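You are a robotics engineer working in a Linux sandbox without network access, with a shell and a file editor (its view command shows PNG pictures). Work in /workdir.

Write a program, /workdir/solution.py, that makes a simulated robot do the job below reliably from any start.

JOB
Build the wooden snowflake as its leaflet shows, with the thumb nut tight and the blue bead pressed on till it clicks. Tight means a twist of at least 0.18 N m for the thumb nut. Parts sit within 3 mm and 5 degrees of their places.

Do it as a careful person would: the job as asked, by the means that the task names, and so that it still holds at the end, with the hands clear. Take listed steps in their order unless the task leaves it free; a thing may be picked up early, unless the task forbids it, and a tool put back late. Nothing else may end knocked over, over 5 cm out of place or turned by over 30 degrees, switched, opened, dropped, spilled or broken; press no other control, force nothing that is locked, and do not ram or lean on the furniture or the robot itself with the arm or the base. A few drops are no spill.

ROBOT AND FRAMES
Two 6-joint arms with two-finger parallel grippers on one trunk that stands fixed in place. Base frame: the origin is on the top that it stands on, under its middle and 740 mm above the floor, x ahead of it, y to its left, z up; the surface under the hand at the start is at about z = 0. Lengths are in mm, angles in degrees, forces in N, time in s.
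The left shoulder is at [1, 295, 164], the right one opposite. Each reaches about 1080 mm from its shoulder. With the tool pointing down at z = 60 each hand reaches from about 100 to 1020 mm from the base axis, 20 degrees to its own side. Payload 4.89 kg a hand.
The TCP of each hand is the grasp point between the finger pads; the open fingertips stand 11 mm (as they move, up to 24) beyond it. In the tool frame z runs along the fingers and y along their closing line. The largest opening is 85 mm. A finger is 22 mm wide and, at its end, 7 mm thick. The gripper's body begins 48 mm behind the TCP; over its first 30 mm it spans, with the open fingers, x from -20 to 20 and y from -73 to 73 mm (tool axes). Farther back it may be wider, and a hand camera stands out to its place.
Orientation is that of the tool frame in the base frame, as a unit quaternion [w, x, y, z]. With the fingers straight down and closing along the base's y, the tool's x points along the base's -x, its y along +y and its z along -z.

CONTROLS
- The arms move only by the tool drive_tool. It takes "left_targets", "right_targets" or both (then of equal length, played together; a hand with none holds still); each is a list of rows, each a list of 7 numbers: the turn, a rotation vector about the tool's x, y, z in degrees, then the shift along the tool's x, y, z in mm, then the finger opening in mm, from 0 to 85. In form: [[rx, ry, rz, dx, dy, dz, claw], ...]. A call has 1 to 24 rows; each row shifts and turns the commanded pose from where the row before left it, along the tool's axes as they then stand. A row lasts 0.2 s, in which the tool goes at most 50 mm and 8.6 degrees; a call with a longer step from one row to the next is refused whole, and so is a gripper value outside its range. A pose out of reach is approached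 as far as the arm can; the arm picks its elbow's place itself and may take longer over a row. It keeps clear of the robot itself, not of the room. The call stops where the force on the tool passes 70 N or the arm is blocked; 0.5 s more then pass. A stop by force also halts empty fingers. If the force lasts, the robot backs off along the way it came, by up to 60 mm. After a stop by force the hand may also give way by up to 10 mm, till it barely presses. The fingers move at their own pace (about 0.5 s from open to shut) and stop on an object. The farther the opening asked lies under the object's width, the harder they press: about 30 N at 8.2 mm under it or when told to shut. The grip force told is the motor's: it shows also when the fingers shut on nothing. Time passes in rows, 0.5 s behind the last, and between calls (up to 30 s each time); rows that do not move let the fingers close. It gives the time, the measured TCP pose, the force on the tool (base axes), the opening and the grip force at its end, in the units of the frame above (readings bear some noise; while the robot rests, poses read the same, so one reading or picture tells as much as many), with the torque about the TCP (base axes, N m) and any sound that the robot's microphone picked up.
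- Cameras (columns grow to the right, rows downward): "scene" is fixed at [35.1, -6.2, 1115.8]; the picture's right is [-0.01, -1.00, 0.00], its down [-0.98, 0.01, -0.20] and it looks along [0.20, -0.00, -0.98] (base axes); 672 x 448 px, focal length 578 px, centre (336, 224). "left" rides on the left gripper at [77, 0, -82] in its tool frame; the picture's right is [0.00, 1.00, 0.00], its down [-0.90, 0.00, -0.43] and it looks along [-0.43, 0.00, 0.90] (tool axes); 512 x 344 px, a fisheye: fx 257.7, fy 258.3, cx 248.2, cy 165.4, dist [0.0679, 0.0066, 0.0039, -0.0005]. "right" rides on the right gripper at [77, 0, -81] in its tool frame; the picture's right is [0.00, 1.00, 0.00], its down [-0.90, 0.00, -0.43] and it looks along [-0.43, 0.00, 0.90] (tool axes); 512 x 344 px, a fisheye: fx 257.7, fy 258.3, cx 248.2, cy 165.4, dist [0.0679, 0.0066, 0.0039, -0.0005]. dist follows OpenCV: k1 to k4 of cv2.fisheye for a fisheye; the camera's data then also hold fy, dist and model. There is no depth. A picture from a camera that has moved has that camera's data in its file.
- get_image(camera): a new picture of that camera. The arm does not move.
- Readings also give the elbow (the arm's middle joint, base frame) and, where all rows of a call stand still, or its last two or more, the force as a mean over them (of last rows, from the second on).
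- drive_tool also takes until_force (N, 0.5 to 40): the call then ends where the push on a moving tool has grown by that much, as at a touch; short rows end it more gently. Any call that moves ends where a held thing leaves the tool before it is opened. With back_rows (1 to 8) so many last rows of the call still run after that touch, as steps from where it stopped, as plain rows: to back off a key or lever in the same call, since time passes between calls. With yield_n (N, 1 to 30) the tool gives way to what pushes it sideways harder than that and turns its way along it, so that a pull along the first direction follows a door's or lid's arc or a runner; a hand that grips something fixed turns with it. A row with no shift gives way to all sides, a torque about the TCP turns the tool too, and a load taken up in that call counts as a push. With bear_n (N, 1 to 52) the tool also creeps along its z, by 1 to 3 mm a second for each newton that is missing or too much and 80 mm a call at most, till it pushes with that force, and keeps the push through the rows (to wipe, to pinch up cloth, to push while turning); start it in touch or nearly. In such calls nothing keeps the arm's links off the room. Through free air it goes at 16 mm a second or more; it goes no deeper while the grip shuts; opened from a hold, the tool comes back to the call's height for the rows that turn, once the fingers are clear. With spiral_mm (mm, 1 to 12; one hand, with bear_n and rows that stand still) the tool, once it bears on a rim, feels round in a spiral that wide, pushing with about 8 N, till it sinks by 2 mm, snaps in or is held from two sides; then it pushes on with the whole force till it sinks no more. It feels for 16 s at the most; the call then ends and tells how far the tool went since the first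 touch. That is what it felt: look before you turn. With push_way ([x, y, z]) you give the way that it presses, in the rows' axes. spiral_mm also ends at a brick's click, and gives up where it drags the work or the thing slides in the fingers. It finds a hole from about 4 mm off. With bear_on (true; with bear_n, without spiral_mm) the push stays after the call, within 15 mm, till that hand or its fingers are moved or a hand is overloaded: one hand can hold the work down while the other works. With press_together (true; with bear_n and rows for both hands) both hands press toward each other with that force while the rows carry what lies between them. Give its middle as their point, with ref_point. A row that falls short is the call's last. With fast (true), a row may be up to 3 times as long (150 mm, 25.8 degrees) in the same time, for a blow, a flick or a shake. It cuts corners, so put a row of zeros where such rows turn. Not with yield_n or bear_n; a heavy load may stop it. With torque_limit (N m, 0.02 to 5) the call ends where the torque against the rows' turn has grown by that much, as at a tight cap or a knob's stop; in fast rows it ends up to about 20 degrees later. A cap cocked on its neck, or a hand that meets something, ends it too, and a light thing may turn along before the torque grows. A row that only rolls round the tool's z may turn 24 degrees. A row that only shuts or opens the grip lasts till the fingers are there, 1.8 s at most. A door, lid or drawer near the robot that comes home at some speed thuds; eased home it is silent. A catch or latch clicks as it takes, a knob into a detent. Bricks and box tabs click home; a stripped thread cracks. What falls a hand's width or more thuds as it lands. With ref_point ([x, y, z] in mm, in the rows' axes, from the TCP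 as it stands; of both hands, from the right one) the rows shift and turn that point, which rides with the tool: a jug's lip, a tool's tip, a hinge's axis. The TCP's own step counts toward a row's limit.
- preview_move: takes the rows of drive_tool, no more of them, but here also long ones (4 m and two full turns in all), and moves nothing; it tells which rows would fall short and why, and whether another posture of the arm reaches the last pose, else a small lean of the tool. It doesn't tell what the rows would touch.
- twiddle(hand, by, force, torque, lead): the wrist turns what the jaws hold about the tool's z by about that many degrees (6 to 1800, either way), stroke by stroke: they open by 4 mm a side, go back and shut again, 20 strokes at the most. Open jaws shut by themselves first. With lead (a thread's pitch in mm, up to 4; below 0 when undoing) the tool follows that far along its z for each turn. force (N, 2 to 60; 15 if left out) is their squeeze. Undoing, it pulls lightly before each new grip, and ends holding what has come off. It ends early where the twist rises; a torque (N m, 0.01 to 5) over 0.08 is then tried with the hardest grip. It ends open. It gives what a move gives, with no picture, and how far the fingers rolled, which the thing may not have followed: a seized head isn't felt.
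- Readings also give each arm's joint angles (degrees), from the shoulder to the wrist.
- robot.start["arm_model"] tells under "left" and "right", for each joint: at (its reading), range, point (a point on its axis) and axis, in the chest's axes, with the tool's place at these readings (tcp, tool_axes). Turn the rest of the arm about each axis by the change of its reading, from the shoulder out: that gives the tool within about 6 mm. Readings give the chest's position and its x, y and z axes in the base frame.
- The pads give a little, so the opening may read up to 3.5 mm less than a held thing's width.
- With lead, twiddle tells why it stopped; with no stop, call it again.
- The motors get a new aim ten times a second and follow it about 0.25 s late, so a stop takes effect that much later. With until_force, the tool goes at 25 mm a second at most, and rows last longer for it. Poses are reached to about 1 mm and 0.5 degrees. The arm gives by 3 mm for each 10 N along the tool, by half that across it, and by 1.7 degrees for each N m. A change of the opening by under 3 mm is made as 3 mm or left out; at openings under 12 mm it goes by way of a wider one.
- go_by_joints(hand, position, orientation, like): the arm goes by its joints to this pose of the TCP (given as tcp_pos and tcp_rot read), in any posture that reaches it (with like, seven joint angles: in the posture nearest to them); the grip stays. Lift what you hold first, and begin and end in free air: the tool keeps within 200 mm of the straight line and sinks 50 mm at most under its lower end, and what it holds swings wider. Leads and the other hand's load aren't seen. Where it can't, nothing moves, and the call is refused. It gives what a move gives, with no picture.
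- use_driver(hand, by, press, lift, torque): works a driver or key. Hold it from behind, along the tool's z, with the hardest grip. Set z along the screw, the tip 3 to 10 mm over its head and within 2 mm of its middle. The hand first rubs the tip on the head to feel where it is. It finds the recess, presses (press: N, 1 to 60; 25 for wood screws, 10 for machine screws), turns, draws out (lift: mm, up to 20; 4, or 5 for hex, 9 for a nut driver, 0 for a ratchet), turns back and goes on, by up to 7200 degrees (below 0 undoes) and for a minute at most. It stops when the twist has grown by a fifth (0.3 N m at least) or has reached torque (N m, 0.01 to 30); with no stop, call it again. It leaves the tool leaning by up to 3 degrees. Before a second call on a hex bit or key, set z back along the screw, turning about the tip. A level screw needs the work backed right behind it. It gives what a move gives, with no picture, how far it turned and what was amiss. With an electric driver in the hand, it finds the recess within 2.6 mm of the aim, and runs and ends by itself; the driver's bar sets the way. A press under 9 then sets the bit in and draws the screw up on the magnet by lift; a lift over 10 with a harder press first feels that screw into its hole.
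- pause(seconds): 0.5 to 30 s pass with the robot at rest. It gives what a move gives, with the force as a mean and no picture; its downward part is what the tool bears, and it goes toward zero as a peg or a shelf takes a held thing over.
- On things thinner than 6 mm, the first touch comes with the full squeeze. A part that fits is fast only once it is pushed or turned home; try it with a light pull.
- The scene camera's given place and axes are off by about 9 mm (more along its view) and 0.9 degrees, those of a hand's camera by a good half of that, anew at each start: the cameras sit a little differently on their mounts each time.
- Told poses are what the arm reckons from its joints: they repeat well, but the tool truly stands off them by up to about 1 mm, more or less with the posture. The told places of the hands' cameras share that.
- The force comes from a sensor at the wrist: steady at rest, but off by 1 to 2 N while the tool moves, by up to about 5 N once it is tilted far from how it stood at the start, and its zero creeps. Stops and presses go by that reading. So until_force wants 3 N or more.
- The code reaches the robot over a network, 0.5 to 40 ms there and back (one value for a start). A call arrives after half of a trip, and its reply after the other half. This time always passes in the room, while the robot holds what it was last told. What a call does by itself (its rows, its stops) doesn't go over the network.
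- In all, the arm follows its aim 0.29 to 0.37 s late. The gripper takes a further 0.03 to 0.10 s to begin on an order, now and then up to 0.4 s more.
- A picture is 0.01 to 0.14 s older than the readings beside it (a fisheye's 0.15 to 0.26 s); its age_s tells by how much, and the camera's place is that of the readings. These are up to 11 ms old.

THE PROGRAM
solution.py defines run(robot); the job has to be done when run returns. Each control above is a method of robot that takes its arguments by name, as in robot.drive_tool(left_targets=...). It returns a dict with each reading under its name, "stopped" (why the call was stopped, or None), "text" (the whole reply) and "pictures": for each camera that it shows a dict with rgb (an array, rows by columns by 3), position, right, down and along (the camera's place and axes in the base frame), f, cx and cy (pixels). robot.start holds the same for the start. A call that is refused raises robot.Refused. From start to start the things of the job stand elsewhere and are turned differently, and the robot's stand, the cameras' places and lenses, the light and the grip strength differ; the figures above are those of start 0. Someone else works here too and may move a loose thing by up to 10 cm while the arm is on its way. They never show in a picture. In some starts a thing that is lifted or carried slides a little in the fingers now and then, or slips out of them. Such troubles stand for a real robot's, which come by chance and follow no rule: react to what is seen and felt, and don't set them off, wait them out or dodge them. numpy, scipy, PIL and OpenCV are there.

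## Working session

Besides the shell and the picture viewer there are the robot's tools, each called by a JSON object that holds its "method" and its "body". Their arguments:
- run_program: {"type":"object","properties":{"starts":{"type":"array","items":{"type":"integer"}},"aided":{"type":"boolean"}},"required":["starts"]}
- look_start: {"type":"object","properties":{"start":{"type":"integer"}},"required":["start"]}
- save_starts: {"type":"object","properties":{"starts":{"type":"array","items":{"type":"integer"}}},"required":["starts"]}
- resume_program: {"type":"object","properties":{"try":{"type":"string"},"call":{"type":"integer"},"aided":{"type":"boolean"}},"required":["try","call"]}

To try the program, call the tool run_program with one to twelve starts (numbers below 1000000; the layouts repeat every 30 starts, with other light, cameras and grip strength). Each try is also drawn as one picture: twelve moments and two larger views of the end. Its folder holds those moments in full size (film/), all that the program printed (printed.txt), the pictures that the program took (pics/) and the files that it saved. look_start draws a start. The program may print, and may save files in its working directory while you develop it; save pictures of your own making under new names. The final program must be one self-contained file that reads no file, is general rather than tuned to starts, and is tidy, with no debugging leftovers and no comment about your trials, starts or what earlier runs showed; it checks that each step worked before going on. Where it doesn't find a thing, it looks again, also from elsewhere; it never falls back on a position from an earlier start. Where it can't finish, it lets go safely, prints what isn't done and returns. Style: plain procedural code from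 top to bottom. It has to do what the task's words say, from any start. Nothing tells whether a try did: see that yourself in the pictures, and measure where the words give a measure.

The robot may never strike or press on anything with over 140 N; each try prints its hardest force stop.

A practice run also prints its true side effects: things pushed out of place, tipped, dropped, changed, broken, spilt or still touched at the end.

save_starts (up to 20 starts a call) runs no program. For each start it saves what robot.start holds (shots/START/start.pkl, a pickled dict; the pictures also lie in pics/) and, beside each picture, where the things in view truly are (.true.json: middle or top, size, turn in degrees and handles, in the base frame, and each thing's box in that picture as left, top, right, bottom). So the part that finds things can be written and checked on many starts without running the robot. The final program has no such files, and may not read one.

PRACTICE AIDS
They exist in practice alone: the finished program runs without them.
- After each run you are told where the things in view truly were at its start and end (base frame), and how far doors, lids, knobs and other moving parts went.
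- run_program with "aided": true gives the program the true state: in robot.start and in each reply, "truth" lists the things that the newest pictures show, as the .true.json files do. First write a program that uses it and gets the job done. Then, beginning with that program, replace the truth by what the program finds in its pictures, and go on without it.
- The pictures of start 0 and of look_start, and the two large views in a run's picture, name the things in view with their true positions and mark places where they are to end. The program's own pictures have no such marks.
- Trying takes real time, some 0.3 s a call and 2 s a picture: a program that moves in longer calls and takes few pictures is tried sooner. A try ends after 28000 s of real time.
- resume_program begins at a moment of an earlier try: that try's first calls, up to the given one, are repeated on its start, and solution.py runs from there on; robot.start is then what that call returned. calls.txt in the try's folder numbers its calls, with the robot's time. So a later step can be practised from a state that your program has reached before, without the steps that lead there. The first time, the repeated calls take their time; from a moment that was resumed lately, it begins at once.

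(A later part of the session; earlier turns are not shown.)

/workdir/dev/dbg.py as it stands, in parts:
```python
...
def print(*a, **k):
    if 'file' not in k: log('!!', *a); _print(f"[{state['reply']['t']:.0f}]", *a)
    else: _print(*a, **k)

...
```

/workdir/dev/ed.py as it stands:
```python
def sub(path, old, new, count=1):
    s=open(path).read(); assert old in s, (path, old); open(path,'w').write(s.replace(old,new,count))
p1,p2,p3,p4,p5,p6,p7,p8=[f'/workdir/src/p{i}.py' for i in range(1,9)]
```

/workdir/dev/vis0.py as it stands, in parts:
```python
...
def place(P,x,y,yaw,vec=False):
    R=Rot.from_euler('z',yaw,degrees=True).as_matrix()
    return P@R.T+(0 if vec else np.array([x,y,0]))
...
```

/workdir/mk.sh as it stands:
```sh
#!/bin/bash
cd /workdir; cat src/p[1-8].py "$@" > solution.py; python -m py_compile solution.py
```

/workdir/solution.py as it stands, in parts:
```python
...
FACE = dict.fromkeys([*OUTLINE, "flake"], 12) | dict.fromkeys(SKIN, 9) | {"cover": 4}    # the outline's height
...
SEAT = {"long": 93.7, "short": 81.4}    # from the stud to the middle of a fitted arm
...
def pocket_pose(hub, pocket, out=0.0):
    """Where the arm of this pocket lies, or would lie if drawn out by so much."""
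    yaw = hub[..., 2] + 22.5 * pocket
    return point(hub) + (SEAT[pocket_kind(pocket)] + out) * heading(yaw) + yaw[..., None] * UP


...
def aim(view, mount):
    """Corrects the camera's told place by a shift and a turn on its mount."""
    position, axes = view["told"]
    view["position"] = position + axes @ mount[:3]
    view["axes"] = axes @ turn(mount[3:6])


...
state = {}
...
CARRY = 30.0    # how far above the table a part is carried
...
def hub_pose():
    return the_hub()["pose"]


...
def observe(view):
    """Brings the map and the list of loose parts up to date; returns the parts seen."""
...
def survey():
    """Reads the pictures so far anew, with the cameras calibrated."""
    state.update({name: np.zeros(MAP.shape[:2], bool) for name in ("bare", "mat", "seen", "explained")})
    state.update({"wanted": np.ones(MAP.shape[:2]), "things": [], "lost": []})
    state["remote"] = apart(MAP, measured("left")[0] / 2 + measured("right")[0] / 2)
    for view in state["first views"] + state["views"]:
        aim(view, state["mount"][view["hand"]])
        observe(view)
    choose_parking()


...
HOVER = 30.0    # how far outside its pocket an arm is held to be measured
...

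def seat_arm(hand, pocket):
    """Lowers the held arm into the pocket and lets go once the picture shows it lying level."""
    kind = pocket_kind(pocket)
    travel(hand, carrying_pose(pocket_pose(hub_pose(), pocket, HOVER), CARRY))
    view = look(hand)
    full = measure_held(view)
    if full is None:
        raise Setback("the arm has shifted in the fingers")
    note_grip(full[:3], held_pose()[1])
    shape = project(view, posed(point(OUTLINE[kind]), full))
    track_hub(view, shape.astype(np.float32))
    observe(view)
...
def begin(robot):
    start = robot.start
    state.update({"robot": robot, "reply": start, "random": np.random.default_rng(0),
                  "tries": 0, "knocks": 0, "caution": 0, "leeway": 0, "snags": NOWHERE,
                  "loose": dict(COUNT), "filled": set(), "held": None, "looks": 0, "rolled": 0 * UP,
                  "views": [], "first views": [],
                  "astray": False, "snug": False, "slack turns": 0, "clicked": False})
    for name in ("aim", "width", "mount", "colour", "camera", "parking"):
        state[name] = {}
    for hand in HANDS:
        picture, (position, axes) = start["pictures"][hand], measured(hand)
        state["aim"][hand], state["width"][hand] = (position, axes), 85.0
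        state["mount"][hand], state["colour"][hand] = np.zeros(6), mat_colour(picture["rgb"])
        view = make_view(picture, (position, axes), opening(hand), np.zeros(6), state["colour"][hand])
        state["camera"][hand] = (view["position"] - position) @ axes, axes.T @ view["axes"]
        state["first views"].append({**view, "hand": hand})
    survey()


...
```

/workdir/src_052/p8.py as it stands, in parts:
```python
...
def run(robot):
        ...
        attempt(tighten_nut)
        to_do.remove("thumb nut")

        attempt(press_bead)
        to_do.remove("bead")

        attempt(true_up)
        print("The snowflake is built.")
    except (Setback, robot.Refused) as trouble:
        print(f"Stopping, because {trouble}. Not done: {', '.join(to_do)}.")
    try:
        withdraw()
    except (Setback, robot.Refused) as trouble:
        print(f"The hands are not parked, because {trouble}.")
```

```bash
cd /workdir && python - <<'E'
exec(open('/workdir/dev/ed.py').read())
sub(p8,'''        state["camera"][hand] = (view["position"] - position) @ axes, axes.T @ view["axes"]
''','')
sub(p4,'''        aim(view, state["mount"][view["hand"]])
        observe(view)
''','''        hand, (position, axes) = view["hand"], view["pose"]
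        aim(view, state["mount"][hand])
        state["camera"][hand] = (view["position"] - position) @ axes, axes.T @ view["axes"]
        observe(view)
''')
sub(p6,'''def seat_arm(hand, pocket):''','''def hover_distance(hand):
    """How far outside its pocket the held arm may be, with the pocket's outer part still in the camera's view."""
    held, (place, axes) = state["held"], state["camera"][hand]
    upper_edge = axes @ [0, -0.7, 1]
    sight = place[0] + (CARRY + held["position"][2] - FACE["hub"] - place[2]) * upper_edge[0] / upper_edge[2]
    return min(HOVER, 49 + sight - SEAT[held["kind"]] - held["position"][0])


def seat_arm(hand, pocket):''')
sub(p6,'pocket_pose(hub_pose(), pocket, HOVER), CARRY))','pocket_pose(hub_pose(), pocket, hover_distance(hand)), CARRY))')
E
./mk.sh && awk 'length>120{print FILENAME": "FNR}' solution.py; ./mk.sh dev/dbg.py && python dev/smoke.py
```

```text
undefined set()
unused {'_truth', 'restore', 'run'}
reached first move
```

{"method": "run_program", "body": {"starts": [118,52]}}

```text
start 118: the program ran to its end; ended at 1050 s after 688 calls; force stops 0; side effects: none; picture: runs/053_start118/film.png
truly, at the start (base frame, mm): snowflake hub middle [373.0, -33.0, 25.0], turned 21.0 degrees; long snowflake arm middle [211.0, 183.0, 6.0], turned 2.0 degrees; short snowflake arm middle [188.0, -131.0, 6.0], turned 11.0 degrees; long snowflake arm middle [108.0, 253.0, 6.0], turned -12.0 degrees; short snowflake arm middle [189.0, -360.0, 6.0], turned -57.0 degrees; long snowflake arm middle [237.0, 354.0, 6.0], turned 17.0 degrees; short snowflake arm middle [94.0, -171.0, 6.0], turned -142.0 degrees; long snowflake arm middle [255.0, 446.0, 6.0], turned -4.0 degrees; short snowflake arm middle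 [156.0, -243.0, 6.0], turned -175.0 degrees; long snowflake arm middle [192.0, 80.0, 6.0], turned -23.0 degrees; short snowflake arm middle [143.0, -82.0, 6.0], turned 172.0 degrees; long snowflake arm middle [342.0, 242.0, 6.0], turned -3.0 degrees; short snowflake arm middle [436.0, -472.0, 6.0], turned 35.0 degrees; long snowflake arm middle [381.0, 357.0, 6.0], turned 4.0 degrees; short snowflake arm middle [268.0, -263.0, 6.0], turned 22.0 degrees; long snowflake arm middle [389.0, 122.0, 6.0], turned 53.0 degrees
truly, at the end (base frame, mm): snowflake hub middle [327.0, 23.0, 25.0], turned 17.0 degrees; long snowflake arm middle [411.0, -19.0, 6.0], turned -26.0 degrees; short snowflake arm middle [380.0, -38.0, 6.0], turned -48.0 degrees; long snowflake arm middle [298.0, 114.0, 6.0], turned 108.0 degrees; short snowflake arm middle [389.0, 76.0, 6.0], turned 42.0 degrees; long snowflake arm middle [243.0, 67.0, 6.0], turned 153.0 degrees; short snowflake arm middle [321.0, -58.0, 6.0], turned -93.0 degrees; long snowflake arm middle [238.0, -6.0, 6.0], turned -161.0 degrees; short snowflake arm middle [265.0, -30.0, 6.0], turned -138.0 degrees; long snowflake arm middle [284.0, -61.0, 6.0], turned -116.0 degrees; short snowflake arm middle [246.0, 29.0, 6.0], turned 177.0 degrees; long snowflake arm middle [416.0, 52.0, 6.0], turned 19.0 degrees; short snowflake arm middle [334.0, 106.0, 6.0], turned 87.0 degrees; long snowflake arm middle [357.0, -66.0, 6.0], turned -71.0 degrees; short snowflake arm middle [274.0, 86.0, 6.0], turned 132.0 degrees; long snowflake arm middle [370.0, 107.0, 6.0], turned 64.0 degrees
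[1045] The snowflake is built.

start 52: the program ran to its end; ended at 1012 s after 666 calls; force stops 0; side effects: none; picture: runs/053_start52/film.png
truly, at the start (base frame, mm): snowflake hub middle [349.0, -66.0, 25.0], turned -145.0 degrees; long snowflake arm middle [502.0, 74.0, 6.0], turned 97.0 degrees; short snowflake arm middle [270.0, -199.0, 6.0], turned 31.0 degrees; long snowflake arm middle [227.0, 106.0, 6.0], turned -150.0 degrees; short snowflake arm middle [625.0, -382.0, 6.0], turned -125.0 degrees; long snowflake arm middle [396.0, 280.0, 6.0], turned 21.0 degrees; short snowflake arm middle [175.0, -425.0, 6.0], turned 110.0 degrees; long snowflake arm middle [322.0, 425.0, 6.0], turned -2.0 degrees; short snowflake arm middle [99.0, -256.0, 6.0], turned 30.0 degrees; long snowflake arm middle [387.0, 152.0, 6.0], turned 175.0 degrees; short snowflake arm middle [174.0, -27.0, 6.0], turned 63.0 degrees; long snowflake arm middle [582.0, 309.0, 6.0], turned -170.0 degrees; short snowflake arm middle [89.0, -89.0, 6.0], turned -106.0 degrees; long snowflake arm middle [443.0, 362.0, 6.0], turned -1.0 degrees; short snowflake arm middle [299.0, -360.0, 6.0], turned -176.0 degrees; long snowflake arm middle [108.0, 248.0, 6.0], turned 48.0 degrees
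truly, at the end (base frame, mm): snowflake hub middle [350.0, -66.0, 25.0], turned -148.0 degrees; long snowflake arm middle [371.0, 25.0, 6.0], turned 78.0 degrees; short snowflake arm middle [397.0, 1.0, 6.0], turned 57.0 degrees; long snowflake arm middle [271.0, -116.0, 6.0], turned -147.0 degrees; short snowflake arm middle [364.0, -147.0, 6.0], turned -79.0 degrees; long snowflake arm middle [442.0, -86.0, 6.0], turned -12.0 degrees; short snowflake arm middle [432.0, -52.0, 6.0], turned 11.0 degrees; long snowflake arm middle [401.0, -145.0, 6.0], turned -56.0 degrees; short snowflake arm middle [283.0, -19.0, 6.0], turned 147.0 degrees; long snowflake arm middle [258.0, -46.0, 6.0], turned 168.0 degrees; short snowflake arm middle [336.0, 14.0, 6.0], turned 102.0 degrees; long snowflake arm middle [330.0, -158.0, 6.0], turned -102.0 degrees; short snowflake arm middle [303.0, -133.0, 6.0], turned -123.0 degrees; long snowflake arm middle [429.0, -16.0, 6.0], turned 33.0 degrees; short snowflake arm middle [270.0, -80.0, 6.0], turned -168.0 degrees; long snowflake arm middle [300.0, 13.0, 6.0], turned 123.0 degrees
[358] fit_arm: the arm did not drop into its pocket
[609] fit_arm: no short part can be reached
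[1008] The snowflake is built.
```

```bash
cd /workdir && for s in 118 52; do f=$(ls -d runs/05*_start$s | tail -1)/log.txt; echo $f; grep -A2 -E 'fit [0-9]+ short d' $f | grep -E 'fit [0-9]+ hub' | cut -c1-100; grep -A2 -E 'fit [0-9]+ hole|  bead [0-9]' $f | cut -c1-100; grep RAD $f | sed -n '1p;$p' | cut -c1-190; done
```

```text
runs/053_start118/log.txt
[420]   fit 46 hub d [-0.97  0.7 ] 0.04 z 0.0 [0. 0.] vis 0.11 fit 1.0 340
[444]   fit 49 hub d [-0.23  0.47] -0.03 z 0.0 [0. 0.] vis 0.1 fit 1.0 306
[476]   fit 52 hub d [-0.21  0.41] 0.1 z 0.0 [-0. -0.] vis 0.13 fit 1.0 270
[504]   fit 55 hub d [-0.49 -0.12] -0.02 z 0.0 [-0. -0.] vis 0.14 fit 1.0 238
[548]   fit 59 hub d [-0.07  0.57] 0.2 z 0.0 [-0.  0.] vis 0.16 fit 1.0 204
[593]   fit 63 hub d [-0.08  0.79] -0.01 z 0.0 [0. 0.] vis 0.18 fit 1.0 170
[642]   fit 67 hub d [-0.16 -0.13] -0.04 z 0.0 [ 0. -0.] vis 0.24 fit 1.0 136
[692]   fit 71 hub d [ 0.   -0.69] -0.37 z 0.0 [ 0. -0.] vis 0.5 fit 1.0 114
[724]   fit 76 hole d [-0.78  0.04] -0.0 z 0.0 [ 0. -0.] vis 1.0 fit 1.0 1.0
[724]   fit 76 flake d [ 0.24 -0.21] 0.07 z -0.0 [0. 0.] vis 0.59 fit 0.73 537
[724]   fit 76 hub d [-0.19 -0.05] 0.05 z 0.0 [-0.  0.] vis 1.0 fit 1.0 50
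--
[759]   fit 78 hole d [1.61 0.88] -0.0 z 0.0 [-0.  0.] vis 1.0 fit 1.0 1.0
[759]   fit 78 flake d [-1.08  0.61] 0.0 z -0.0 [-0. -0.] vis 0.48 fit 0.53 684
[759]   fit 78 hub d [-0.08  0.1 ] 0.17 z 0.0 [-0. -0.] vis 0.7 fit 0.98 76
--
[986]   bead 87 [-0.37 -0.19] (0.8214241, 0.6213419888316772)
[986]   fit 87 flake d [ 0.47 -0.65] -2.69 z 0.0 [ 0. -0.] vis 0.47 fit 0.71 725
[986]   fit 87 hub d [-0.12 -0.13] -0.75 z 0.0 [-0.  0.] vis 0.64 fit 0.98 80
[705] RAD [324.76  24.79  21.26] -0.5/-0.5 0.2/0.3 -0.1/-0.8 0.7/-0.0 0.2/-0.2 -0.1/-0.7 -0.1/0.7 0.3/-0.5 -0.4/0.2 0.2/0.2 -0.4/0.2 -0.1/0.3 -0.4/0.7 0.2/0.2 -0.2/-0.2 0.9/0.1
[1045] RAD [326.47  23.32  18.28] -0.2/-0.3 -0.2/-0.1 -0.0/-0.2 1.5/-0.2 1.2/-0.4 0.5/0.1 1.2/-0.6 0.7/0.3 0.6/-0.3 0.7/-0.1 1.0/-0.4 0.7/-0.1 0.1/0.1 -0.1/-0.1 -0.1/-0.3 -0.1/-0.0
runs/053_start52/log.txt
[405]   fit 47 hub d [-0.03  0.43] 0.02 z -0.0 [0. 0.] vis 0.21 fit 1.0 352
[428]   fit 50 hub d [-0.08  0.46] 0.01 z -0.0 [ 0. -0.] vis 0.22 fit 1.0 318
[461]   fit 53 hub d [0.46 0.15] 0.2 z -0.0 [0. 0.] vis 0.15 fit 1.0 284
[490]   fit 56 hub d [-0.18 -0.17] 0.03 z -0.0 [-0.  0.] vis 0.17 fit 1.0 250
[518]   fit 59 hub d [-0.24 -0.  ] 0.32 z 0.0 [ 0. -0.] vis 0.19 fit 1.0 216
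[552]   fit 62 hub d [ 0.04 -0.03] 0.2 z -0.0 [ 0. -0.] vis 0.36 fit 1.0 182
[601]   fit 66 hub d [0.11 0.35] 0.17 z 0.0 [0. 0.] vis 0.28 fit 1.0 148
[657]   fit 70 hub d [ 0.49 -0.21] 0.41 z 0.0 [-0. -0.] vis 0.35 fit 1.0 114
[688]   fit 75 hole d [ 0.3  -0.29] -0.0 z 0.0 [-0.  0.] vis 1.0 fit 1.0 1.0
[688]   fit 75 flake d [0.16 0.11] 0.01 z -0.0 [ 0. -0.] vis 0.51 fit 0.78 522
[688]   fit 75 hub d [ 0.12 -0.06] 0.08 z 0.0 [ 0. -0.] vis 0.59 fit 1.0 46
--
[729]   fit 78 hole d [-0.69  0.64] 0.0 z -0.0 [-0.  0.] vis 1.0 fit 1.0 1.0
[729]   fit 78 flake d [-0.49 -0.21] 0.02 z -0.0 [0. 0.] vis 0.52 fit 0.76 690
[729]   fit 78 hub d [-0.22  0.44] 0.23 z 0.0 [-0. -0.] vis 0.72 fit 0.91 80
--
[984]   bead 89 [0.28 0.11] (0.8198029, 0.6188025201414952)
[984]   fit 89 flake d [ 1.82 -1.26] -2.18 z -0.0 [ 0. -0.] vis 0.5 fit 0.73 709
[984]   fit 89 hub d [-0.4  -0.11] -0.85 z 0.0 [0. 0.] vis 0.69 fit 1.0 80
[671] RAD [350.63 -66.45  35.37] -0.3/-0.0 -0.0/-0.2 -0.2/0.0 0.2/0.3 0.4/0.2 0.2/0.1 0.0/0.3 1.0/0.5 -0.0/-0.1 0.5/-0.1 0.0/-0.1 0.3/-0.0 -0.2/-0.5 -0.3/0.4 -0.5/-0.5 0.9/-0.3
[1008] RAD [351.24 -66.27  32.63] -0.3/-0.0 0.4/0.2 -0.0/0.1 0.5/0.2 1.0/-0.1 1.0/-0.0 1.1/-0.4 0.9/-0.3 0.3/-0.6 0.4/-0.5 0.2/-0.7 0.1/-0.6 -0.4/-0.1 -0.5/-0.3 -0.4/-0.4 0.6/-0.2
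```

```bash
cd /workdir && python - <<'E'
exec(open('/workdir/dev/ed.py').read())
sub(p8,'''    except (Setback, robot.Refused) as trouble:
        print(f"Stopping''','''    except Exception as trouble:    # whatever it is, the hands are to let go safely
        print(f"Stopping''')
E
cat src/p8.py | sed -n '28,70p'; ./mk.sh dev/dbg.py && python dev/smoke.py; cp -r src src_054; ls runs/053_start52/film | head -20; ls runs/053_start52/pics | tail -3
```

```text
        park(hand)


def run(robot):
    begin(robot)
    to_do = ["long arms", "short arms", "cover", "thumb nut", "bead", "last check"]
    try:
        for hand in HANDS:
            attempt(calibrate, hand)
        survey()
        attempt(gather)
        state["site"] = choose_site()

        for kind in ARMS:
            for _ in range(COUNT[kind]):
                attempt(fit_arm, kind)
            to_do.remove(f"{kind} arms")
        attempt(true_up)

        attempt(thread_on, "cover")
        to_do.remove("cover")

        attempt(thread_on, "nut")
        attempt(tighten_nut)
        to_do.remove("thumb nut")

        attempt(press_bead)
        to_do.remove("bead")

        attempt(true_up)
        print("The snowflake is built.")
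    except Exception as trouble:    # whatever it is, the hands are to let go safely
        print(f"Stopping, because {trouble}. Not done: {', '.join(to_do)}.")
    try:
        withdraw()
    except (Setback, robot.Refused) as trouble:
        print(f"The hands are not parked, because {trouble}.")
undefined set()
unused {'_truth', 'restore', 'run'}
[0] Stopping, because . Not done: long arms, short arms, cover, thumb nut, bead, last check.
reached first move
00_0s.png
01_43s.png
02_94s.png
03_119s.png
04_169s.png
05_245s.png
06_339s.png
07_468s.png
08_640s.png
09_749s.png
10_878s.png
11_1012s.png
716_right.png
719_right.json
719_right.png
```

{"method": "run_program", "body": {"starts": [119,120,121,122,123,124,125,126,127,128,129,130]}}

```text
start 119: the program ran to its end; ended at 1261 s after 844 calls; force stops 0; side effects: none; picture: runs/054_start119/film.png
truly, at the start (base frame, mm): snowflake hub middle [412.0, 37.0, 25.0], turned 75.0 degrees; long snowflake arm middle [320.0, 228.0, 6.0], turned -2.0 degrees; short snowflake arm middle [266.0, -26.0, 6.0], turned 37.0 degrees; long snowflake arm middle [251.0, 293.0, 6.0], turned 11.0 degrees; short snowflake arm middle [237.0, -253.0, 6.0], turned -55.0 degrees; long snowflake arm middle [232.0, 362.0, 6.0], turned 0.0 degrees; short snowflake arm middle [438.0, -429.0, 6.0], turned 101.0 degrees; long snowflake arm middle [228.0, 435.0, 6.0], turned 4.0 degrees; short snowflake arm middle [356.0, -235.0, 6.0], turned -11.0 degrees; long snowflake arm middle [188.0, 113.0, 6.0], turned -159.0 degrees; short snowflake arm middle [572.0, -409.0, 6.0], turned -56.0 degrees; long snowflake arm middle [418.0, 301.0, 6.0], turned 3.0 degrees; short snowflake arm middle [248.0, -124.0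, 6.0], turned 85.0 degrees; long snowflake arm middle [630.0, 347.0, 6.0], turned -172.0 degrees; short snowflake arm middle [341.0, -454.0, 6.0], turned -78.0 degrees; long snowflake arm middle [433.0, 172.0, 6.0], turned -1.0 degrees
truly, at the end (base frame, mm): snowflake hub middle [348.0, -3.0, 25.0], turned 71.0 degrees; long snowflake arm middle [432.0, 39.0, 6.0], turned 27.0 degrees; short snowflake arm middle [401.0, 59.0, 6.0], turned 51.0 degrees; long snowflake arm middle [319.0, -92.0, 6.0], turned -107.0 degrees; short snowflake arm middle [354.0, -84.0, 6.0], turned -84.0 degrees; long snowflake arm middle [263.0, -46.0, 6.0], turned -152.0 degrees; short snowflake arm middle [342.0, 79.0, 6.0], turned 96.0 degrees; long snowflake arm middle [378.0, 87.0, 6.0], turned 72.0 degrees; short snowflake arm middle [410.0, -56.0, 6.0], turned -39.0 degrees; long snowflake arm middle [258.0, 26.0, 6.0], turned 163.0 degrees; short snowflake arm middle [430.0, 3.0, 6.0], turned 6.0 degrees; long snowflake arm middle [390.0, -86.0, 6.0], turned -63.0 degrees; short snowflake arm middle [266.0, -9.0, 6.0], turned -174.0 degrees; long snowflake arm middle [305.0, 82.0, 6.0], turned 117.0 degrees; short snowflake arm middle [295.0, -65.0, 6.0], turned -129.0 degrees; long snowflake arm middle [437.0, -32.0, 6.0], turned -18.0 degrees
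[617] fit_arm: the part slipped out
[816] thread_on: the cover does not go over the stud
[1257] The snowflake is built.

start 120: the program ran to its end; ended at 1058 s after 696 calls; force stops 0; side effects: none; picture: runs/054_start120/film.png
truly, at the start (base frame, mm): snowflake hub middle [204.0, 95.0, 25.0], turned 72.0 degrees; long snowflake arm middle [285.0, 280.0, 6.0], turned 3.0 degrees; short snowflake arm middle [126.0, -282.0, 6.0], turned 117.0 degrees; long snowflake arm middle [378.0, 181.0, 6.0], turned 25.0 degrees; short snowflake arm middle [439.0, -131.0, 6.0], turned -92.0 degrees; long snowflake arm middle [306.0, 422.0, 6.0], turned -63.0 degrees; short snowflake arm middle [241.0, -280.0, 6.0], turned -22.0 degrees; long snowflake arm middle [157.0, 316.0, 6.0], turned 109.0 degrees; short snowflake arm middle [339.0, -398.0, 6.0], turned 145.0 degrees; long snowflake arm middle [429.0, 273.0, 6.0], turned -7.0 degrees; short snowflake arm middle [348.0, -84.0, 6.0], turned 153.0 degrees; long snowflake arm middle [432.0, 337.0, 6.0], turned 5.0 degrees; short snowflake arm middle [394.0, 92.0, 6.0], turned 179.0 degrees; long snowflake arm middle [521.0, 399.0, 6.0], turned 1.0 degrees; short snowflake arm middle [312.0, -183.0, 6.0], turned 80.0 degrees; long snowflake arm middle [514.0, 476.0, 6.0], turned 16.0 degrees
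truly, at the end (base frame, mm): snowflake hub middle [328.0, 97.0, 25.0], turned 68.0 degrees; long snowflake arm middle [294.0, 9.0, 6.0], turned -110.0 degrees; short snowflake arm middle [409.0, 99.0, 6.0], turned 3.0 degrees; long snowflake arm middle [365.0, 11.0, 6.0], turned -66.0 degrees; short snowflake arm middle [329.0, 15.0, 6.0], turned -88.0 degrees; long snowflake arm middle [240.0, 132.0, 6.0], turned 158.0 degrees; short snowflake arm middle [269.0, 154.0, 6.0], turned 137.0 degrees; long snowflake arm middle [290.0, 182.0, 6.0], turned 115.0 degrees; short snowflake arm middle [386.0, 40.0, 6.0], turned -42.0 degrees; long snowflake arm middle [414.0, 135.0, 6.0], turned 25.0 degrees; short snowflake arm middle [245.0, 96.0, 6.0], turned -178.0 degrees; long snowflake arm middle [415.0, 63.0, 6.0], turned -20.0 degrees; short snowflake arm middle [271.0, 38.0, 6.0], turned -133.0 degrees; long snowflake arm middle [241.0, 59.0, 6.0], turned -156.0 degrees; short snowflake arm middle [385.0, 156.0, 6.0], turned 48.0 degrees; long snowflake arm middle [362.0, 185.0, 6.0], turned 70.0 degrees
[196] fit_arm: the long part slipped out
[1053] The snowflake is built.

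start 121: the program ran to its end; ended at 1080 s after 688 calls; force stops 0; side effects: none; picture: runs/054_start121/film.png
truly, at the start (base frame, mm): snowflake hub middle [290.0, -103.0, 25.0], turned 92.0 degrees; long snowflake arm middle [132.0, 15.0, 6.0], turned -40.0 degrees; short snowflake arm middle [281.0, -514.0, 6.0], turned 14.0 degrees; long snowflake arm middle [282.0, 35.0, 6.0], turned 20.0 degrees; short snowflake arm middle [186.0, -297.0, 6.0], turned 141.0 degrees; long snowflake arm middle [306.0, 205.0, 6.0], turned -11.0 degrees; short snowflake arm middle [283.0, -286.0, 6.0], turned 12.0 degrees; long snowflake arm middle [155.0, 207.0, 6.0], turned 109.0 degrees; short snowflake arm middle [347.0, -368.0, 6.0], turned 169.0 degrees; long snowflake arm middle [472.0, -266.0, 6.0], turned -64.0 degrees; short snowflake arm middle [445.0, -624.0, 6.0], turned -153.0 degrees; long snowflake arm middle [428.0, 66.0, 6.0], turned 4.0 degrees; short snowflake arm middle [168.0, -618.0, 6.0], turned 56.0 degrees; long snowflake arm middle [448.0, -45.0, 6.0], turned 60.0 degrees; short snowflake arm middle [262.0, -202.0, 6.0], turned 3.0 degrees; long snowflake arm middle [521.0, 182.0, 6.0], turned 126.0 degrees
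truly, at the end (base frame, mm): snowflake hub middle [291.0, -103.0, 25.0], turned 89.0 degrees; long snowflake arm middle [385.0, -103.0, 6.0], turned 1.0 degrees; short snowflake arm middle [215.0, -135.0, 6.0], turned -155.0 degrees; long snowflake arm middle [357.0, -169.0, 6.0], turned -44.0 degrees; short snowflake arm middle [321.0, -28.0, 6.0], turned 70.0 degrees; long snowflake arm middle [290.0, -197.0, 6.0], turned -89.0 degrees; short snowflake arm middle [366.0, -72.0, 6.0], turned 24.0 degrees; long snowflake arm middle [196.0, -104.0, 6.0], turned -179.0 degrees; short snowflake arm middle [259.0, -27.0, 6.0], turned 114.0 degrees; long snowflake arm middle [224.0, -170.0, 6.0], turned -134.0 degrees; short snowflake arm middle [259.0, -179.0, 6.0], turned -111.0 degrees; long snowflake arm middle [357.0, -37.0, 6.0], turned 45.0 degrees; short snowflake arm middle [366.0, -134.0, 6.0], turned -21.0 degrees; long snowflake arm middle [290.0, -10.0, 6.0], turned 91.0 degrees; short snowflake arm middle [322.0, -178.0, 6.0], turned -66.0 degrees; long snowflake arm middle [224.0, -37.0, 6.0], turned 136.0 degrees
[118] fit_arm: the long part is not where it was
[653] fit_arm: the fingers missed the short part
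[1074] The snowflake is built.

start 122: the program ran to its end; ended at 1124 s after 712 calls; force stops 0; side effects: none; picture: runs/054_start122/film.png
truly, at the start (base frame, mm): snowflake hub middle [405.0, 18.0, 25.0], turned -79.0 degrees; long snowflake arm middle [204.0, 225.0, 6.0], turned 167.0 degrees; short snowflake arm middle [204.0, -125.0, 6.0], turned -17.0 degrees; long snowflake arm middle [204.0, 457.0, 6.0], turned -170.0 degrees; short snowflake arm middle [320.0, -476.0, 6.0], turned -47.0 degrees; long snowflake arm middle [200.0, 316.0, 6.0], turned 22.0 degrees; short snowflake arm middle [266.0, 52.0, 6.0], turned 136.0 degrees; long snowflake arm middle [444.0, 163.0, 6.0], turned 21.0 degrees; short snowflake arm middle [225.0, -361.0, 6.0], turned -62.0 degrees; long snowflake arm middle [164.0, 131.0, 6.0], turned -168.0 degrees; short snowflake arm middle [482.0, -384.0, 6.0], turned 158.0 degrees; long snowflake arm middle [491.0, 288.0, 6.0], turned -168.0 degrees; short snowflake arm middle [164.0, -209.0, 6.0], turned -156.0 degrees; long snowflake arm middle [501.0, 363.0, 6.0], turned 12.0 degrees; short snowflake arm middle [574.0, -332.0, 6.0], turned 171.0 degrees; long snowflake arm middle [525.0, 453.0, 6.0], turned 169.0 degrees
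truly, at the end (base frame, mm): snowflake hub middle [377.0, 50.0, 25.0], turned -83.0 degrees; long snowflake arm middle [389.0, -44.0, 6.0], turned -82.0 degrees; short snowflake arm middle [418.0, -21.0, 6.0], turned -59.0 degrees; long snowflake arm middle [302.0, 107.0, 6.0], turned 143.0 degrees; short snowflake arm middle [456.0, 28.0, 6.0], turned -14.0 degrees; long snowflake arm middle [451.0, -8.0, 6.0], turned -37.0 degrees; short snowflake arm middle [335.0, 121.0, 6.0], turned 122.0 degrees; long snowflake arm middle [434.0, 124.0, 6.0], turned 53.0 degrees; short snowflake arm middle [297.0, 71.0, 6.0], turned 166.0 degrees; long snowflake arm middle [284.0, 38.0, 6.0], turned -173.0 degrees; short snowflake arm middle [306.0, 9.0, 6.0], turned -150.0 degrees; long snowflake arm middle [320.0, -26.0, 6.0], turned -126.0 degrees; short snowflake arm middle [447.0, 90.0, 6.0], turned 31.0 degrees; long snowflake arm middle [470.0, 61.0, 6.0], turned 8.0 degrees; short snowflake arm middle [356.0, -30.0, 6.0], turned -103.0 degrees; long snowflake arm middle [364.0, 142.0, 6.0], turned 99.0 degrees
[97] fit_arm: the fingers missed the long part
[680] fit_arm: the arm has shifted in the fingers
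[1119] The snowflake is built.

start 123: the program ran to its end; ended at 1119 s after 725 calls; force stops 0; side effects: none; picture: runs/054_start123/film.png
truly, at the start (base frame, mm): snowflake hub middle [324.0, 77.0, 25.0], turned 177.0 degrees; long snowflake arm middle [368.0, 215.0, 6.0], turned -7.0 degrees; short snowflake arm middle [279.0, -160.0, 6.0], turned 69.0 degrees; long snowflake arm middle [197.0, 342.0, 6.0], turned -12.0 degrees; short snowflake arm middle [272.0, -356.0, 6.0], turned -12.0 degrees; long snowflake arm middle [288.0, 415.0, 6.0], turned -3.0 degrees; short snowflake arm middle [523.0, -403.0, 6.0], turned -107.0 degrees; long snowflake arm middle [156.0, 205.0, 6.0], turned -80.0 degrees; short snowflake arm middle [378.0, -272.0, 6.0], turned -74.0 degrees; long snowflake arm middle [475.0, 215.0, 6.0], turned -102.0 degrees; short snowflake arm middle [193.0, 78.0, 6.0], turned -122.0 degrees; long snowflake arm middle [365.0, 289.0, 6.0], turned -7.0 degrees; short snowflake arm middle [361.0, -162.0, 6.0], turned -167.0 degrees; long snowflake arm middle [272.0, 483.0, 6.0], turned -171.0 degrees; short snowflake arm middle [608.0, -324.0, 6.0], turned 148.0 degrees; long snowflake arm middle [556.0, 430.0, 6.0], turned -125.0 degrees
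truly, at the end (base frame, mm): snowflake hub middle [326.0, 77.0, 25.0], turned 173.0 degrees; long snowflake arm middle [268.0, 150.0, 6.0], turned 129.0 degrees; short snowflake arm middle [303.0, 156.0, 6.0], turned 106.0 degrees; long snowflake arm middle [400.0, 134.0, 6.0], turned 37.0 degrees; short snowflake arm middle [398.0, 36.0, 6.0], turned -29.0 degrees; long snowflake arm middle [315.0, -17.0, 6.0], turned -97.0 degrees; short snowflake arm middle [405.0, 98.0, 6.0], turned 15.0 degrees; long snowflake arm middle [420.0, 65.0, 6.0], turned -7.0 degrees; short snowflake arm middle [348.0, -2.0, 6.0], turned -74.0 degrees; long snowflake arm middle [384.0, 2.0, 6.0], turned -52.0 degrees; short snowflake arm middle [366.0, 148.0, 6.0], turned 61.0 degrees; long snowflake arm middle [253.0, 17.0, 6.0], turned -140.0 degrees; short snowflake arm middle [247.0, 53.0, 6.0], turned -162.0 degrees; long snowflake arm middle [337.0, 170.0, 6.0], turned 84.0 degrees; short snowflake arm middle [254.0, 116.0, 6.0], turned 152.0 degrees; long snowflake arm middle [232.0, 87.0, 6.0], turned 174.0 degrees
[1045] press_bead: the bead has not clicked
[1114] The snowflake is built.

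start 124: the program ran to its end; ended at 1173 s after 742 calls; force stops 0; side effects: none; picture: runs/054_start124/film.png
truly, at the start (base frame, mm): snowflake hub middle [409.0, 58.0, 25.0], turned -174.0 degrees; long snowflake arm middle [121.0, 27.0, 6.0], turned 100.0 degrees; short snowflake arm middle [421.0, -373.0, 6.0], turned -35.0 degrees; long snowflake arm middle [266.0, 268.0, 6.0], turned 111.0 degrees; short snowflake arm middle [284.0, 100.0, 6.0], turned 138.0 degrees; long snowflake arm middle [223.0, 456.0, 6.0], turned 2.0 degrees; short snowflake arm middle [271.0, -68.0, 6.0], turned 99.0 degrees; long snowflake arm middle [441.0, 588.0, 6.0], turned -93.0 degrees; short snowflake arm middle [365.0, -60.0, 6.0], turned -9.0 degrees; long snowflake arm middle [415.0, 223.0, 6.0], turned 72.0 degrees; short snowflake arm middle [280.0, 26.0, 6.0], turned -179.0 degrees; long snowflake arm middle [528.0, 339.0, 6.0], turned -22.0 degrees; short snowflake arm middle [247.0, -206.0, 6.0], turned 65.0 degrees; short snowflake arm middle [524.0, -404.0, 6.0], turned 59.0 degrees; long snowflake arm middle [381.0, 466.0, 6.0], turned 34.0 degrees; short snowflake arm middle [505.0, -280.0, 6.0], turned -177.0 degrees
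truly, at the end (base frame, mm): snowflake hub middle [329.0, 50.0, 25.0], turned -178.0 degrees; long snowflake arm middle [260.0, 114.0, 6.0], turned 138.0 degrees; short snowflake arm middle [363.0, -24.0, 6.0], turned -65.0 degrees; long snowflake arm middle [325.0, 144.0, 6.0], turned 93.0 degrees; short snowflake arm middle [253.0, 78.0, 6.0], turned 161.0 degrees; long snowflake arm middle [333.0, -44.0, 6.0], turned -88.0 degrees; short snowflake arm middle [357.0, 127.0, 6.0], turned 71.0 degrees; long snowflake arm middle [398.0, -13.0, 6.0], turned -42.0 degrees; short snowflake arm middle [300.0, -27.0, 6.0], turned -110.0 degrees; long snowflake arm middle [392.0, 119.0, 6.0], turned 48.0 degrees; short snowflake arm middle [405.0, 22.0, 6.0], turned -19.0 degrees; long snowflake arm middle [422.0, 54.0, 6.0], turned 3.0 degrees; short snowflake arm middle [294.0, 125.0, 6.0], turned 116.0 degrees; long snowflake arm middle [235.0, 47.0, 6.0], turned -178.0 degrees; short snowflake arm middle [403.0, 85.0, 6.0], turned 26.0 degrees; long snowflake arm middle [264.0, -19.0, 6.0], turned -134.0 degrees
[252] fit_arm: the fingers missed the long part
[487] fit_arm: the left hand was stopped: out of reach
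[1168] The snowflake is built.

start 125: the program ran to its end; ended at 1019 s after 661 calls; force stops 0; side effects: none; picture: runs/054_start125/film.png
truly, at the start (base frame, mm): snowflake hub middle [409.0, 119.0, 25.0], turned -83.0 degrees; long snowflake arm middle [222.0, -51.0, 6.0], turned 62.0 degrees; short snowflake arm middle [336.0, -14.0, 6.0], turned -156.0 degrees; long snowflake arm middle [250.0, 234.0, 6.0], turned -173.0 degrees; short snowflake arm middle [485.0, -35.0, 6.0], turned 24.0 degrees; long snowflake arm middle [193.0, 324.0, 6.0], turned -31.0 degrees; short snowflake arm middle [374.0, -284.0, 6.0], turned -120.0 degrees; long snowflake arm middle [298.0, 448.0, 6.0], turned -12.0 degrees; short snowflake arm middle [275.0, -284.0, 6.0], turned -42.0 degrees; long snowflake arm middle [333.0, 310.0, 6.0], turned 166.0 degrees; short snowflake arm middle [34.0, -160.0, 6.0], turned -77.0 degrees; long snowflake arm middle [155.0, 70.0, 6.0], turned 176.0 degrees; short snowflake arm middle [322.0, -386.0, 6.0], turned 164.0 degrees; long snowflake arm middle [488.0, 353.0, 6.0], turned -174.0 degrees; short snowflake arm middle [603.0, -406.0, 6.0], turned 125.0 degrees; long snowflake arm middle [543.0, 438.0, 6.0], turned 8.0 degrees
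truly, at the end (base frame, mm): snowflake hub middle [380.0, 124.0, 25.0], turned -86.0 degrees; long snowflake arm middle [374.0, 218.0, 6.0], turned 95.0 degrees; short snowflake arm middle [307.0, 88.0, 6.0], turned -153.0 degrees; long snowflake arm middle [309.0, 186.0, 6.0], turned 140.0 degrees; short snowflake arm middle [453.0, 161.0, 6.0], turned 28.0 degrees; long snowflake arm middle [387.0, 31.0, 6.0], turned -85.0 degrees; short snowflake arm middle [355.0, 47.0, 6.0], turned -107.0 degrees; long snowflake arm middle [451.0, 63.0, 6.0], turned -40.0 degrees; short snowflake arm middle [457.0, 99.0, 6.0], turned -17.0 degrees; long snowflake arm middle [442.0, 196.0, 6.0], turned 50.0 degrees; short snowflake arm middle [344.0, 197.0, 6.0], turned 118.0 degrees; long snowflake arm middle [287.0, 119.0, 6.0], turned -176.0 degrees; short snowflake arm middle [303.0, 151.0, 6.0], turned 162.0 degrees; long snowflake arm middle [474.0, 131.0, 6.0], turned 5.0 degrees; short snowflake arm middle [406.0, 202.0, 6.0], turned 73.0 degrees; long snowflake arm middle [318.0, 52.0, 6.0], turned -130.0 degrees
[315] fit_arm: the part slipped out
[682] thread_on: the part slipped out
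[1014] The snowflake is built.

start 126: the program ran to its end; ended at 1126 s after 715 calls; force stops 0; side effects: none; picture: runs/054_start126/film.png
truly, at the start (base frame, mm): snowflake hub middle [430.0, 19.0, 25.0], turned -29.0 degrees; long snowflake arm middle [253.0, 235.0, 6.0], turned 0.0 degrees; short snowflake arm middle [289.0, -9.0, 6.0], turned -94.0 degrees; long snowflake arm middle [212.0, 307.0, 6.0], turned 179.0 degrees; short snowflake arm middle [183.0, -207.0, 6.0], turned 143.0 degrees; long snowflake arm middle [200.0, 374.0, 6.0], turned -8.0 degrees; short snowflake arm middle [331.0, -167.0, 6.0], turned 57.0 degrees; long snowflake arm middle [184.0, 100.0, 6.0], turned -92.0 degrees; short snowflake arm middle [405.0, -315.0, 6.0], turned 28.0 degrees; long snowflake arm middle [356.0, 196.0, 6.0], turned 99.0 degrees; short snowflake arm middle [425.0, -176.0, 6.0], turned 170.0 degrees; long snowflake arm middle [557.0, 332.0, 6.0], turned -152.0 degrees; short snowflake arm middle [271.0, -283.0, 6.0], turned 30.0 degrees; long snowflake arm middle [445.0, 191.0, 6.0], turned -113.0 degrees; short snowflake arm middle [576.0, -298.0, 6.0], turned 124.0 degrees; long snowflake arm middle [380.0, 413.0, 6.0], turned 107.0 degrees
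truly, at the end (base frame, mm): snowflake hub middle [376.0, 49.0, 25.0], turned -32.0 degrees; long snowflake arm middle [467.0, 71.0, 6.0], turned 14.0 degrees; short snowflake arm middle [363.0, -31.0, 6.0], turned -98.0 degrees; long snowflake arm middle [353.0, 141.0, 6.0], turned 104.0 degrees; short snowflake arm middle [424.0, -17.0, 6.0], turned -53.0 degrees; long snowflake arm middle [455.0, 0.0, 6.0], turned -31.0 degrees; short snowflake arm middle [327.0, 116.0, 6.0], turned 128.0 degrees; long snowflake arm middle [397.0, -42.0, 6.0], turned -76.0 degrees; short snowflake arm middle [442.0, 98.0, 6.0], turned 38.0 degrees; long snowflake arm middle [425.0, 130.0, 6.0], turned 59.0 degrees; short snowflake arm middle [296.0, 62.0, 6.0], turned 172.0 degrees; long snowflake arm middle [284.0, 27.0, 6.0], turned -166.0 degrees; short snowflake arm middle [456.0, 37.0, 6.0], turned -7.0 degrees; long snowflake arm middle [327.0, -31.0, 6.0], turned -120.0 degrees; short snowflake arm middle [388.0, 131.0, 6.0], turned 83.0 degrees; long snowflake arm middle [296.0, 98.0, 6.0], turned 149.0 degrees
[1121] The snowflake is built.

start 127: the program ran to its end; ended at 1208 s after 781 calls; force stops 0; side effects: none; picture: runs/054_start127/film.png
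truly, at the start (base frame, mm): snowflake hub middle [200.0, -46.0, 25.0], turned -66.0 degrees; long snowflake arm middle [218.0, 237.0, 6.0], turned -159.0 degrees; short snowflake arm middle [446.0, -144.0, 6.0], turned -29.0 degrees; long snowflake arm middle [321.0, 102.0, 6.0], turned 7.0 degrees; short snowflake arm middle [235.0, -181.0, 6.0], turned 166.0 degrees; long snowflake arm middle [285.0, 312.0, 6.0], turned 1.0 degrees; short snowflake arm middle [360.0, -160.0, 6.0], turned -86.0 degrees; long snowflake arm middle [230.0, 406.0, 6.0], turned 13.0 degrees; short snowflake arm middle [308.0, -349.0, 6.0], turned -160.0 degrees; long snowflake arm middle [469.0, 149.0, 6.0], turned 4.0 degrees; short snowflake arm middle [461.0, -533.0, 6.0], turned -63.0 degrees; long snowflake arm middle [390.0, -51.0, 6.0], turned 174.0 degrees; short snowflake arm middle [276.0, -460.0, 6.0], turned -82.0 degrees; long snowflake arm middle [425.0, 239.0, 6.0], turned -40.0 degrees; short snowflake arm middle [297.0, -279.0, 6.0], turned 156.0 degrees; long snowflake arm middle [537.0, 387.0, 6.0], turned -17.0 degrees
truly, at the end (base frame, mm): snowflake hub middle [276.0, 25.0, 25.0], turned -69.0 degrees; long snowflake arm middle [189.0, 63.0, 6.0], turned 157.0 degrees; short snowflake arm middle [333.0, -34.0, 6.0], turned -44.0 degrees; long snowflake arm middle [241.0, 113.0, 6.0], turned 112.0 degrees; short snowflake arm middle [219.0, 84.0, 6.0], turned 135.0 degrees; long snowflake arm middle [313.0, 111.0, 6.0], turned 67.0 degrees; short snowflake arm middle [217.0, -32.0, 6.0], turned -134.0 degrees; long snowflake arm middle [239.0, -61.0, 6.0], turned -113.0 degrees; short snowflake arm middle [277.0, 106.0, 6.0], turned 91.0 degrees; long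 snowflake arm middle [363.0, 60.0, 6.0], turned 23.0 degrees; short snowflake arm middle [275.0, -57.0, 6.0], turned -89.0 degrees; long snowflake arm middle [311.0, -62.0, 6.0], turned -68.0 degrees; short snowflake arm middle [335.0, 81.0, 6.0], turned 46.0 degrees; long snowflake arm middle [362.0, -13.0, 6.0], turned -23.0 degrees; short snowflake arm middle [359.0, 23.0, 6.0], turned 0.0 degrees; long snowflake arm middle [188.0, -10.0, 6.0], turned -158.0 degrees
[142] fit_arm: the part slipped out
[301] fit_arm: the part slipped out
[557] fit_arm: the short part slipped out
[578] fit_arm: the arm has shifted in the fingers
[757] fit_arm: the arm has shifted in the fingers
[858] thread_on: the part slipped out
[1204] The snowflake is built.

start 128: the program ran to its end; ended at 1160 s after 795 calls; force stops 0; side effects: none; picture: runs/054_start128/film.png
truly, at the start (base frame, mm): snowflake hub middle [236.0, -54.0, 25.0], turned 93.0 degrees; long snowflake arm middle [316.0, 158.0, 6.0], turned 136.0 degrees; short snowflake arm middle [340.0, -309.0, 6.0], turned 104.0 degrees; long snowflake arm middle [210.0, 277.0, 6.0], turned -11.0 degrees; short snowflake arm middle [430.0, -243.0, 6.0], turned 69.0 degrees; long snowflake arm middle [265.0, 353.0, 6.0], turned 6.0 degrees; short snowflake arm middle [557.0, -476.0, 6.0], turned -97.0 degrees; long snowflake arm middle [201.0, 455.0, 6.0], turned -162.0 degrees; short snowflake arm middle [270.0, -180.0, 6.0], turned -43.0 degrees; long snowflake arm middle [540.0, 301.0, 6.0], turned 179.0 degrees; short snowflake arm middle [191.0, -446.0, 6.0], turned 128.0 degrees; long snowflake arm middle [454.0, 181.0, 6.0], turned -177.0 degrees; short snowflake arm middle [492.0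, -142.0, 6.0], turned 94.0 degrees; long snowflake arm middle [434.0, 356.0, 6.0], turned 1.0 degrees; short snowflake arm middle [470.0, -430.0, 6.0], turned 103.0 degrees; long snowflake arm middle [589.0, 399.0, 6.0], turned 142.0 degrees
truly, at the end (base frame, mm): snowflake hub middle [251.0, -27.0, 25.0], turned 91.0 degrees; long snowflake arm middle [184.0, 39.0, 6.0], turned 136.0 degrees; short snowflake arm middle [327.0, -58.0, 6.0], turned -22.0 degrees; long snowflake arm middle [318.0, -93.0, 6.0], turned -45.0 degrees; short snowflake arm middle [282.0, 50.0, 6.0], turned 69.0 degrees; long snowflake arm middle [345.0, -26.0, 6.0], turned 1.0 degrees; short snowflake arm middle [283.0, -102.0, 6.0], turned -67.0 degrees; long snowflake arm middle [252.0, -121.0, 6.0], turned -90.0 degrees; short snowflake arm middle [326.0, 5.0, 6.0], turned 24.0 degrees; long snowflake arm middle [251.0, 68.0, 6.0], turned 90.0 degrees; short snowflake arm middle [174.0, 3.0, 6.0], turned 160.0 degrees; long snowflake arm middle [158.0, -29.0, 6.0], turned -179.0 degrees; short snowflake arm middle [220.0, 48.0, 6.0], turned 112.0 degrees; long snowflake arm middle [317.0, 40.0, 6.0], turned 46.0 degrees; short snowflake arm middle [175.0, -60.0, 6.0], turned -156.0 degrees; long snowflake arm middle [185.0, -95.0, 6.0], turned -135.0 degrees
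[265] fit_arm: the arm did not drop into its pocket
[382] fit_arm: no long part can be reached
[387] fit_arm: no long part can be reached
[684] fit_arm: no short part can be reached
[691] fit_arm: no short part can be reached
[1154] The snowflake is built.

start 129: the program ran to its end; ended at 1099 s after 684 calls; force stops 0; side effects: none; picture: runs/054_start129/film.png
truly, at the start (base frame, mm): snowflake hub middle [338.0, -102.0, 25.0], turned -163.0 degrees; long snowflake arm middle [250.0, 152.0, 6.0], turned 3.0 degrees; short snowflake arm middle [207.0, 39.0, 6.0], turned 122.0 degrees; long snowflake arm middle [437.0, 265.0, 6.0], turned -3.0 degrees; short snowflake arm middle [508.0, -376.0, 6.0], turned -44.0 degrees; long snowflake arm middle [252.0, 266.0, 6.0], turned 4.0 degrees; short snowflake arm middle [227.0, -427.0, 6.0], turned 137.0 degrees; long snowflake arm middle [117.0, 276.0, 6.0], turned 30.0 degrees; short snowflake arm middle [415.0, -372.0, 6.0], turned 156.0 degrees; long snowflake arm middle [460.0, 74.0, 6.0], turned -66.0 degrees; short snowflake arm middle [287.0, -226.0, 6.0], turned -179.0 degrees; long snowflake arm middle [416.0, 191.0, 6.0], turned 11.0 degrees; short snowflake arm middle [161.0, -106.0, 6.0], turned -171.0 degrees; long snowflake arm middle [581.0, 229.0, 6.0], turned -114.0 degrees; short snowflake arm middle [238.0, -566.0, 6.0], turned 169.0 degrees; long snowflake arm middle [400.0, 356.0, 6.0], turned 14.0 degrees
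truly, at the end (base frame, mm): snowflake hub middle [341.0, -102.0, 25.0], turned -167.0 degrees; long snowflake arm middle [421.0, -151.0, 6.0], turned -31.0 degrees; short snowflake arm middle [260.0, -90.0, 6.0], turned 173.0 degrees; long snowflake arm middle [390.0, -23.0, 6.0], turned 60.0 degrees; short snowflake arm middle [293.0, -36.0, 6.0], turned 128.0 degrees; long snowflake arm middle [249.0, -124.0, 6.0], turned -166.0 degrees; short snowflake arm middle [407.0, -55.0, 6.0], turned 38.0 degrees; long snowflake arm middle [319.0, -11.0, 6.0], turned 104.0 degrees; short snowflake arm middle [354.0, -22.0, 6.0], turned 83.0 degrees; long snowflake arm middle [363.0, -193.0, 6.0], turned -76.0 degrees; short snowflake arm middle [389.0, -168.0, 6.0], turned -53.0 degrees; long snowflake arm middle [432.0, -81.0, 6.0], turned 14.0 degrees; short snowflake arm middle [328.0, -183.0, 6.0], turned -98.0 degrees; long snowflake arm middle [292.0, -183.0, 6.0], turned -121.0 degrees; short snowflake arm middle [421.0, -115.0, 6.0], turned -7.0 degrees; long snowflake arm middle [260.0, -53.0, 6.0], turned 149.0 degrees
[113] fit_arm: the fingers missed the short part
[1094] The snowflake is built.

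start 130: the program ran to its end; ended at 1282 s after 786 calls; force stops 0; side effects: none; picture: runs/054_start130/film.png
truly, at the start (base frame, mm): snowflake hub middle [427.0, -397.0, 25.0], turned -14.0 degrees; long snowflake arm middle [95.0, -227.0, 6.0], turned -141.0 degrees; short snowflake arm middle [236.0, -646.0, 6.0], turned 48.0 degrees; long snowflake arm middle [218.0, -441.0, 6.0], turned -66.0 degrees; short snowflake arm middle [481.0, -503.0, 6.0], turned -6.0 degrees; long snowflake arm middle [67.0, -115.0, 6.0], turned -2.0 degrees; short snowflake arm middle [158.0, -816.0, 6.0], turned -15.0 degrees; long snowflake arm middle [237.0, 6.0, 6.0], turned -40.0 degrees; short snowflake arm middle [225.0, -753.0, 6.0], turned 28.0 degrees; long snowflake arm middle [452.0, -230.0, 6.0], turned 126.0 degrees; short snowflake arm middle [448.0, -828.0, 6.0], turned 150.0 degrees; long snowflake arm middle [256.0, -237.0, 6.0], turned -2.0 degrees; short snowflake arm middle [304.0, -329.0, 6.0], turned 95.0 degrees; long snowflake arm middle [574.0, -71.0, 6.0], turned -64.0 degrees; short snowflake arm middle [329.0, -688.0, 6.0], turned 34.0 degrees; long snowflake arm middle [415.0, -98.0, 6.0], turned -49.0 degrees
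truly, at the end (base frame, mm): snowflake hub middle [380.0, -74.0, 25.0], turned -19.0 degrees; long snowflake arm middle [294.0, -116.0, 6.0], turned -153.0 degrees; short snowflake arm middle [298.0, -79.0, 6.0], turned -176.0 degrees; long snowflake arm middle [349.0, -163.0, 6.0], turned -108.0 degrees; short snowflake arm middle [440.0, -128.0, 6.0], turned -41.0 degrees; long snowflake arm middle [290.0, -44.0, 6.0], turned 162.0 degrees; short snowflake arm middle [433.0, -13.0, 6.0], turned 51.0 degrees; long snowflake arm middle [409.0, 15.0, 6.0], turned 72.0 degrees; short snowflake arm middle [461.0, -69.0, 6.0], turned 5.0 degrees; long snowflake arm middle [338.0, 10.0, 6.0], turned 117.0 degrees; short snowflake arm middle [325.0, -135.0, 6.0], turned -131.0 degrees; long snowflake arm middle [463.0, -32.0, 6.0], turned 27.0 degrees; short snowflake arm middle [318.0, -19.0, 6.0], turned 139.0 degrees; long snowflake arm middle [421.0, -158.0, 6.0], turned -63.0 degrees; short snowflake arm middle [374.0, 7.0, 6.0], turned 95.0 degrees; long snowflake arm middle [468.0, -104.0, 6.0], turned -18.0 degrees
[186] fit_arm: the part slipped out
[457] fit_arm: the part slipped out
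[653] fit_arm: the arm has shifted in the fingers
[678] fit_arm: the hub is not where it was
[755] fit_arm: the arm has shifted in the fingers
[845] fit_arm: the arm has shifted in the fingers
[1276] The snowflake is built.
```

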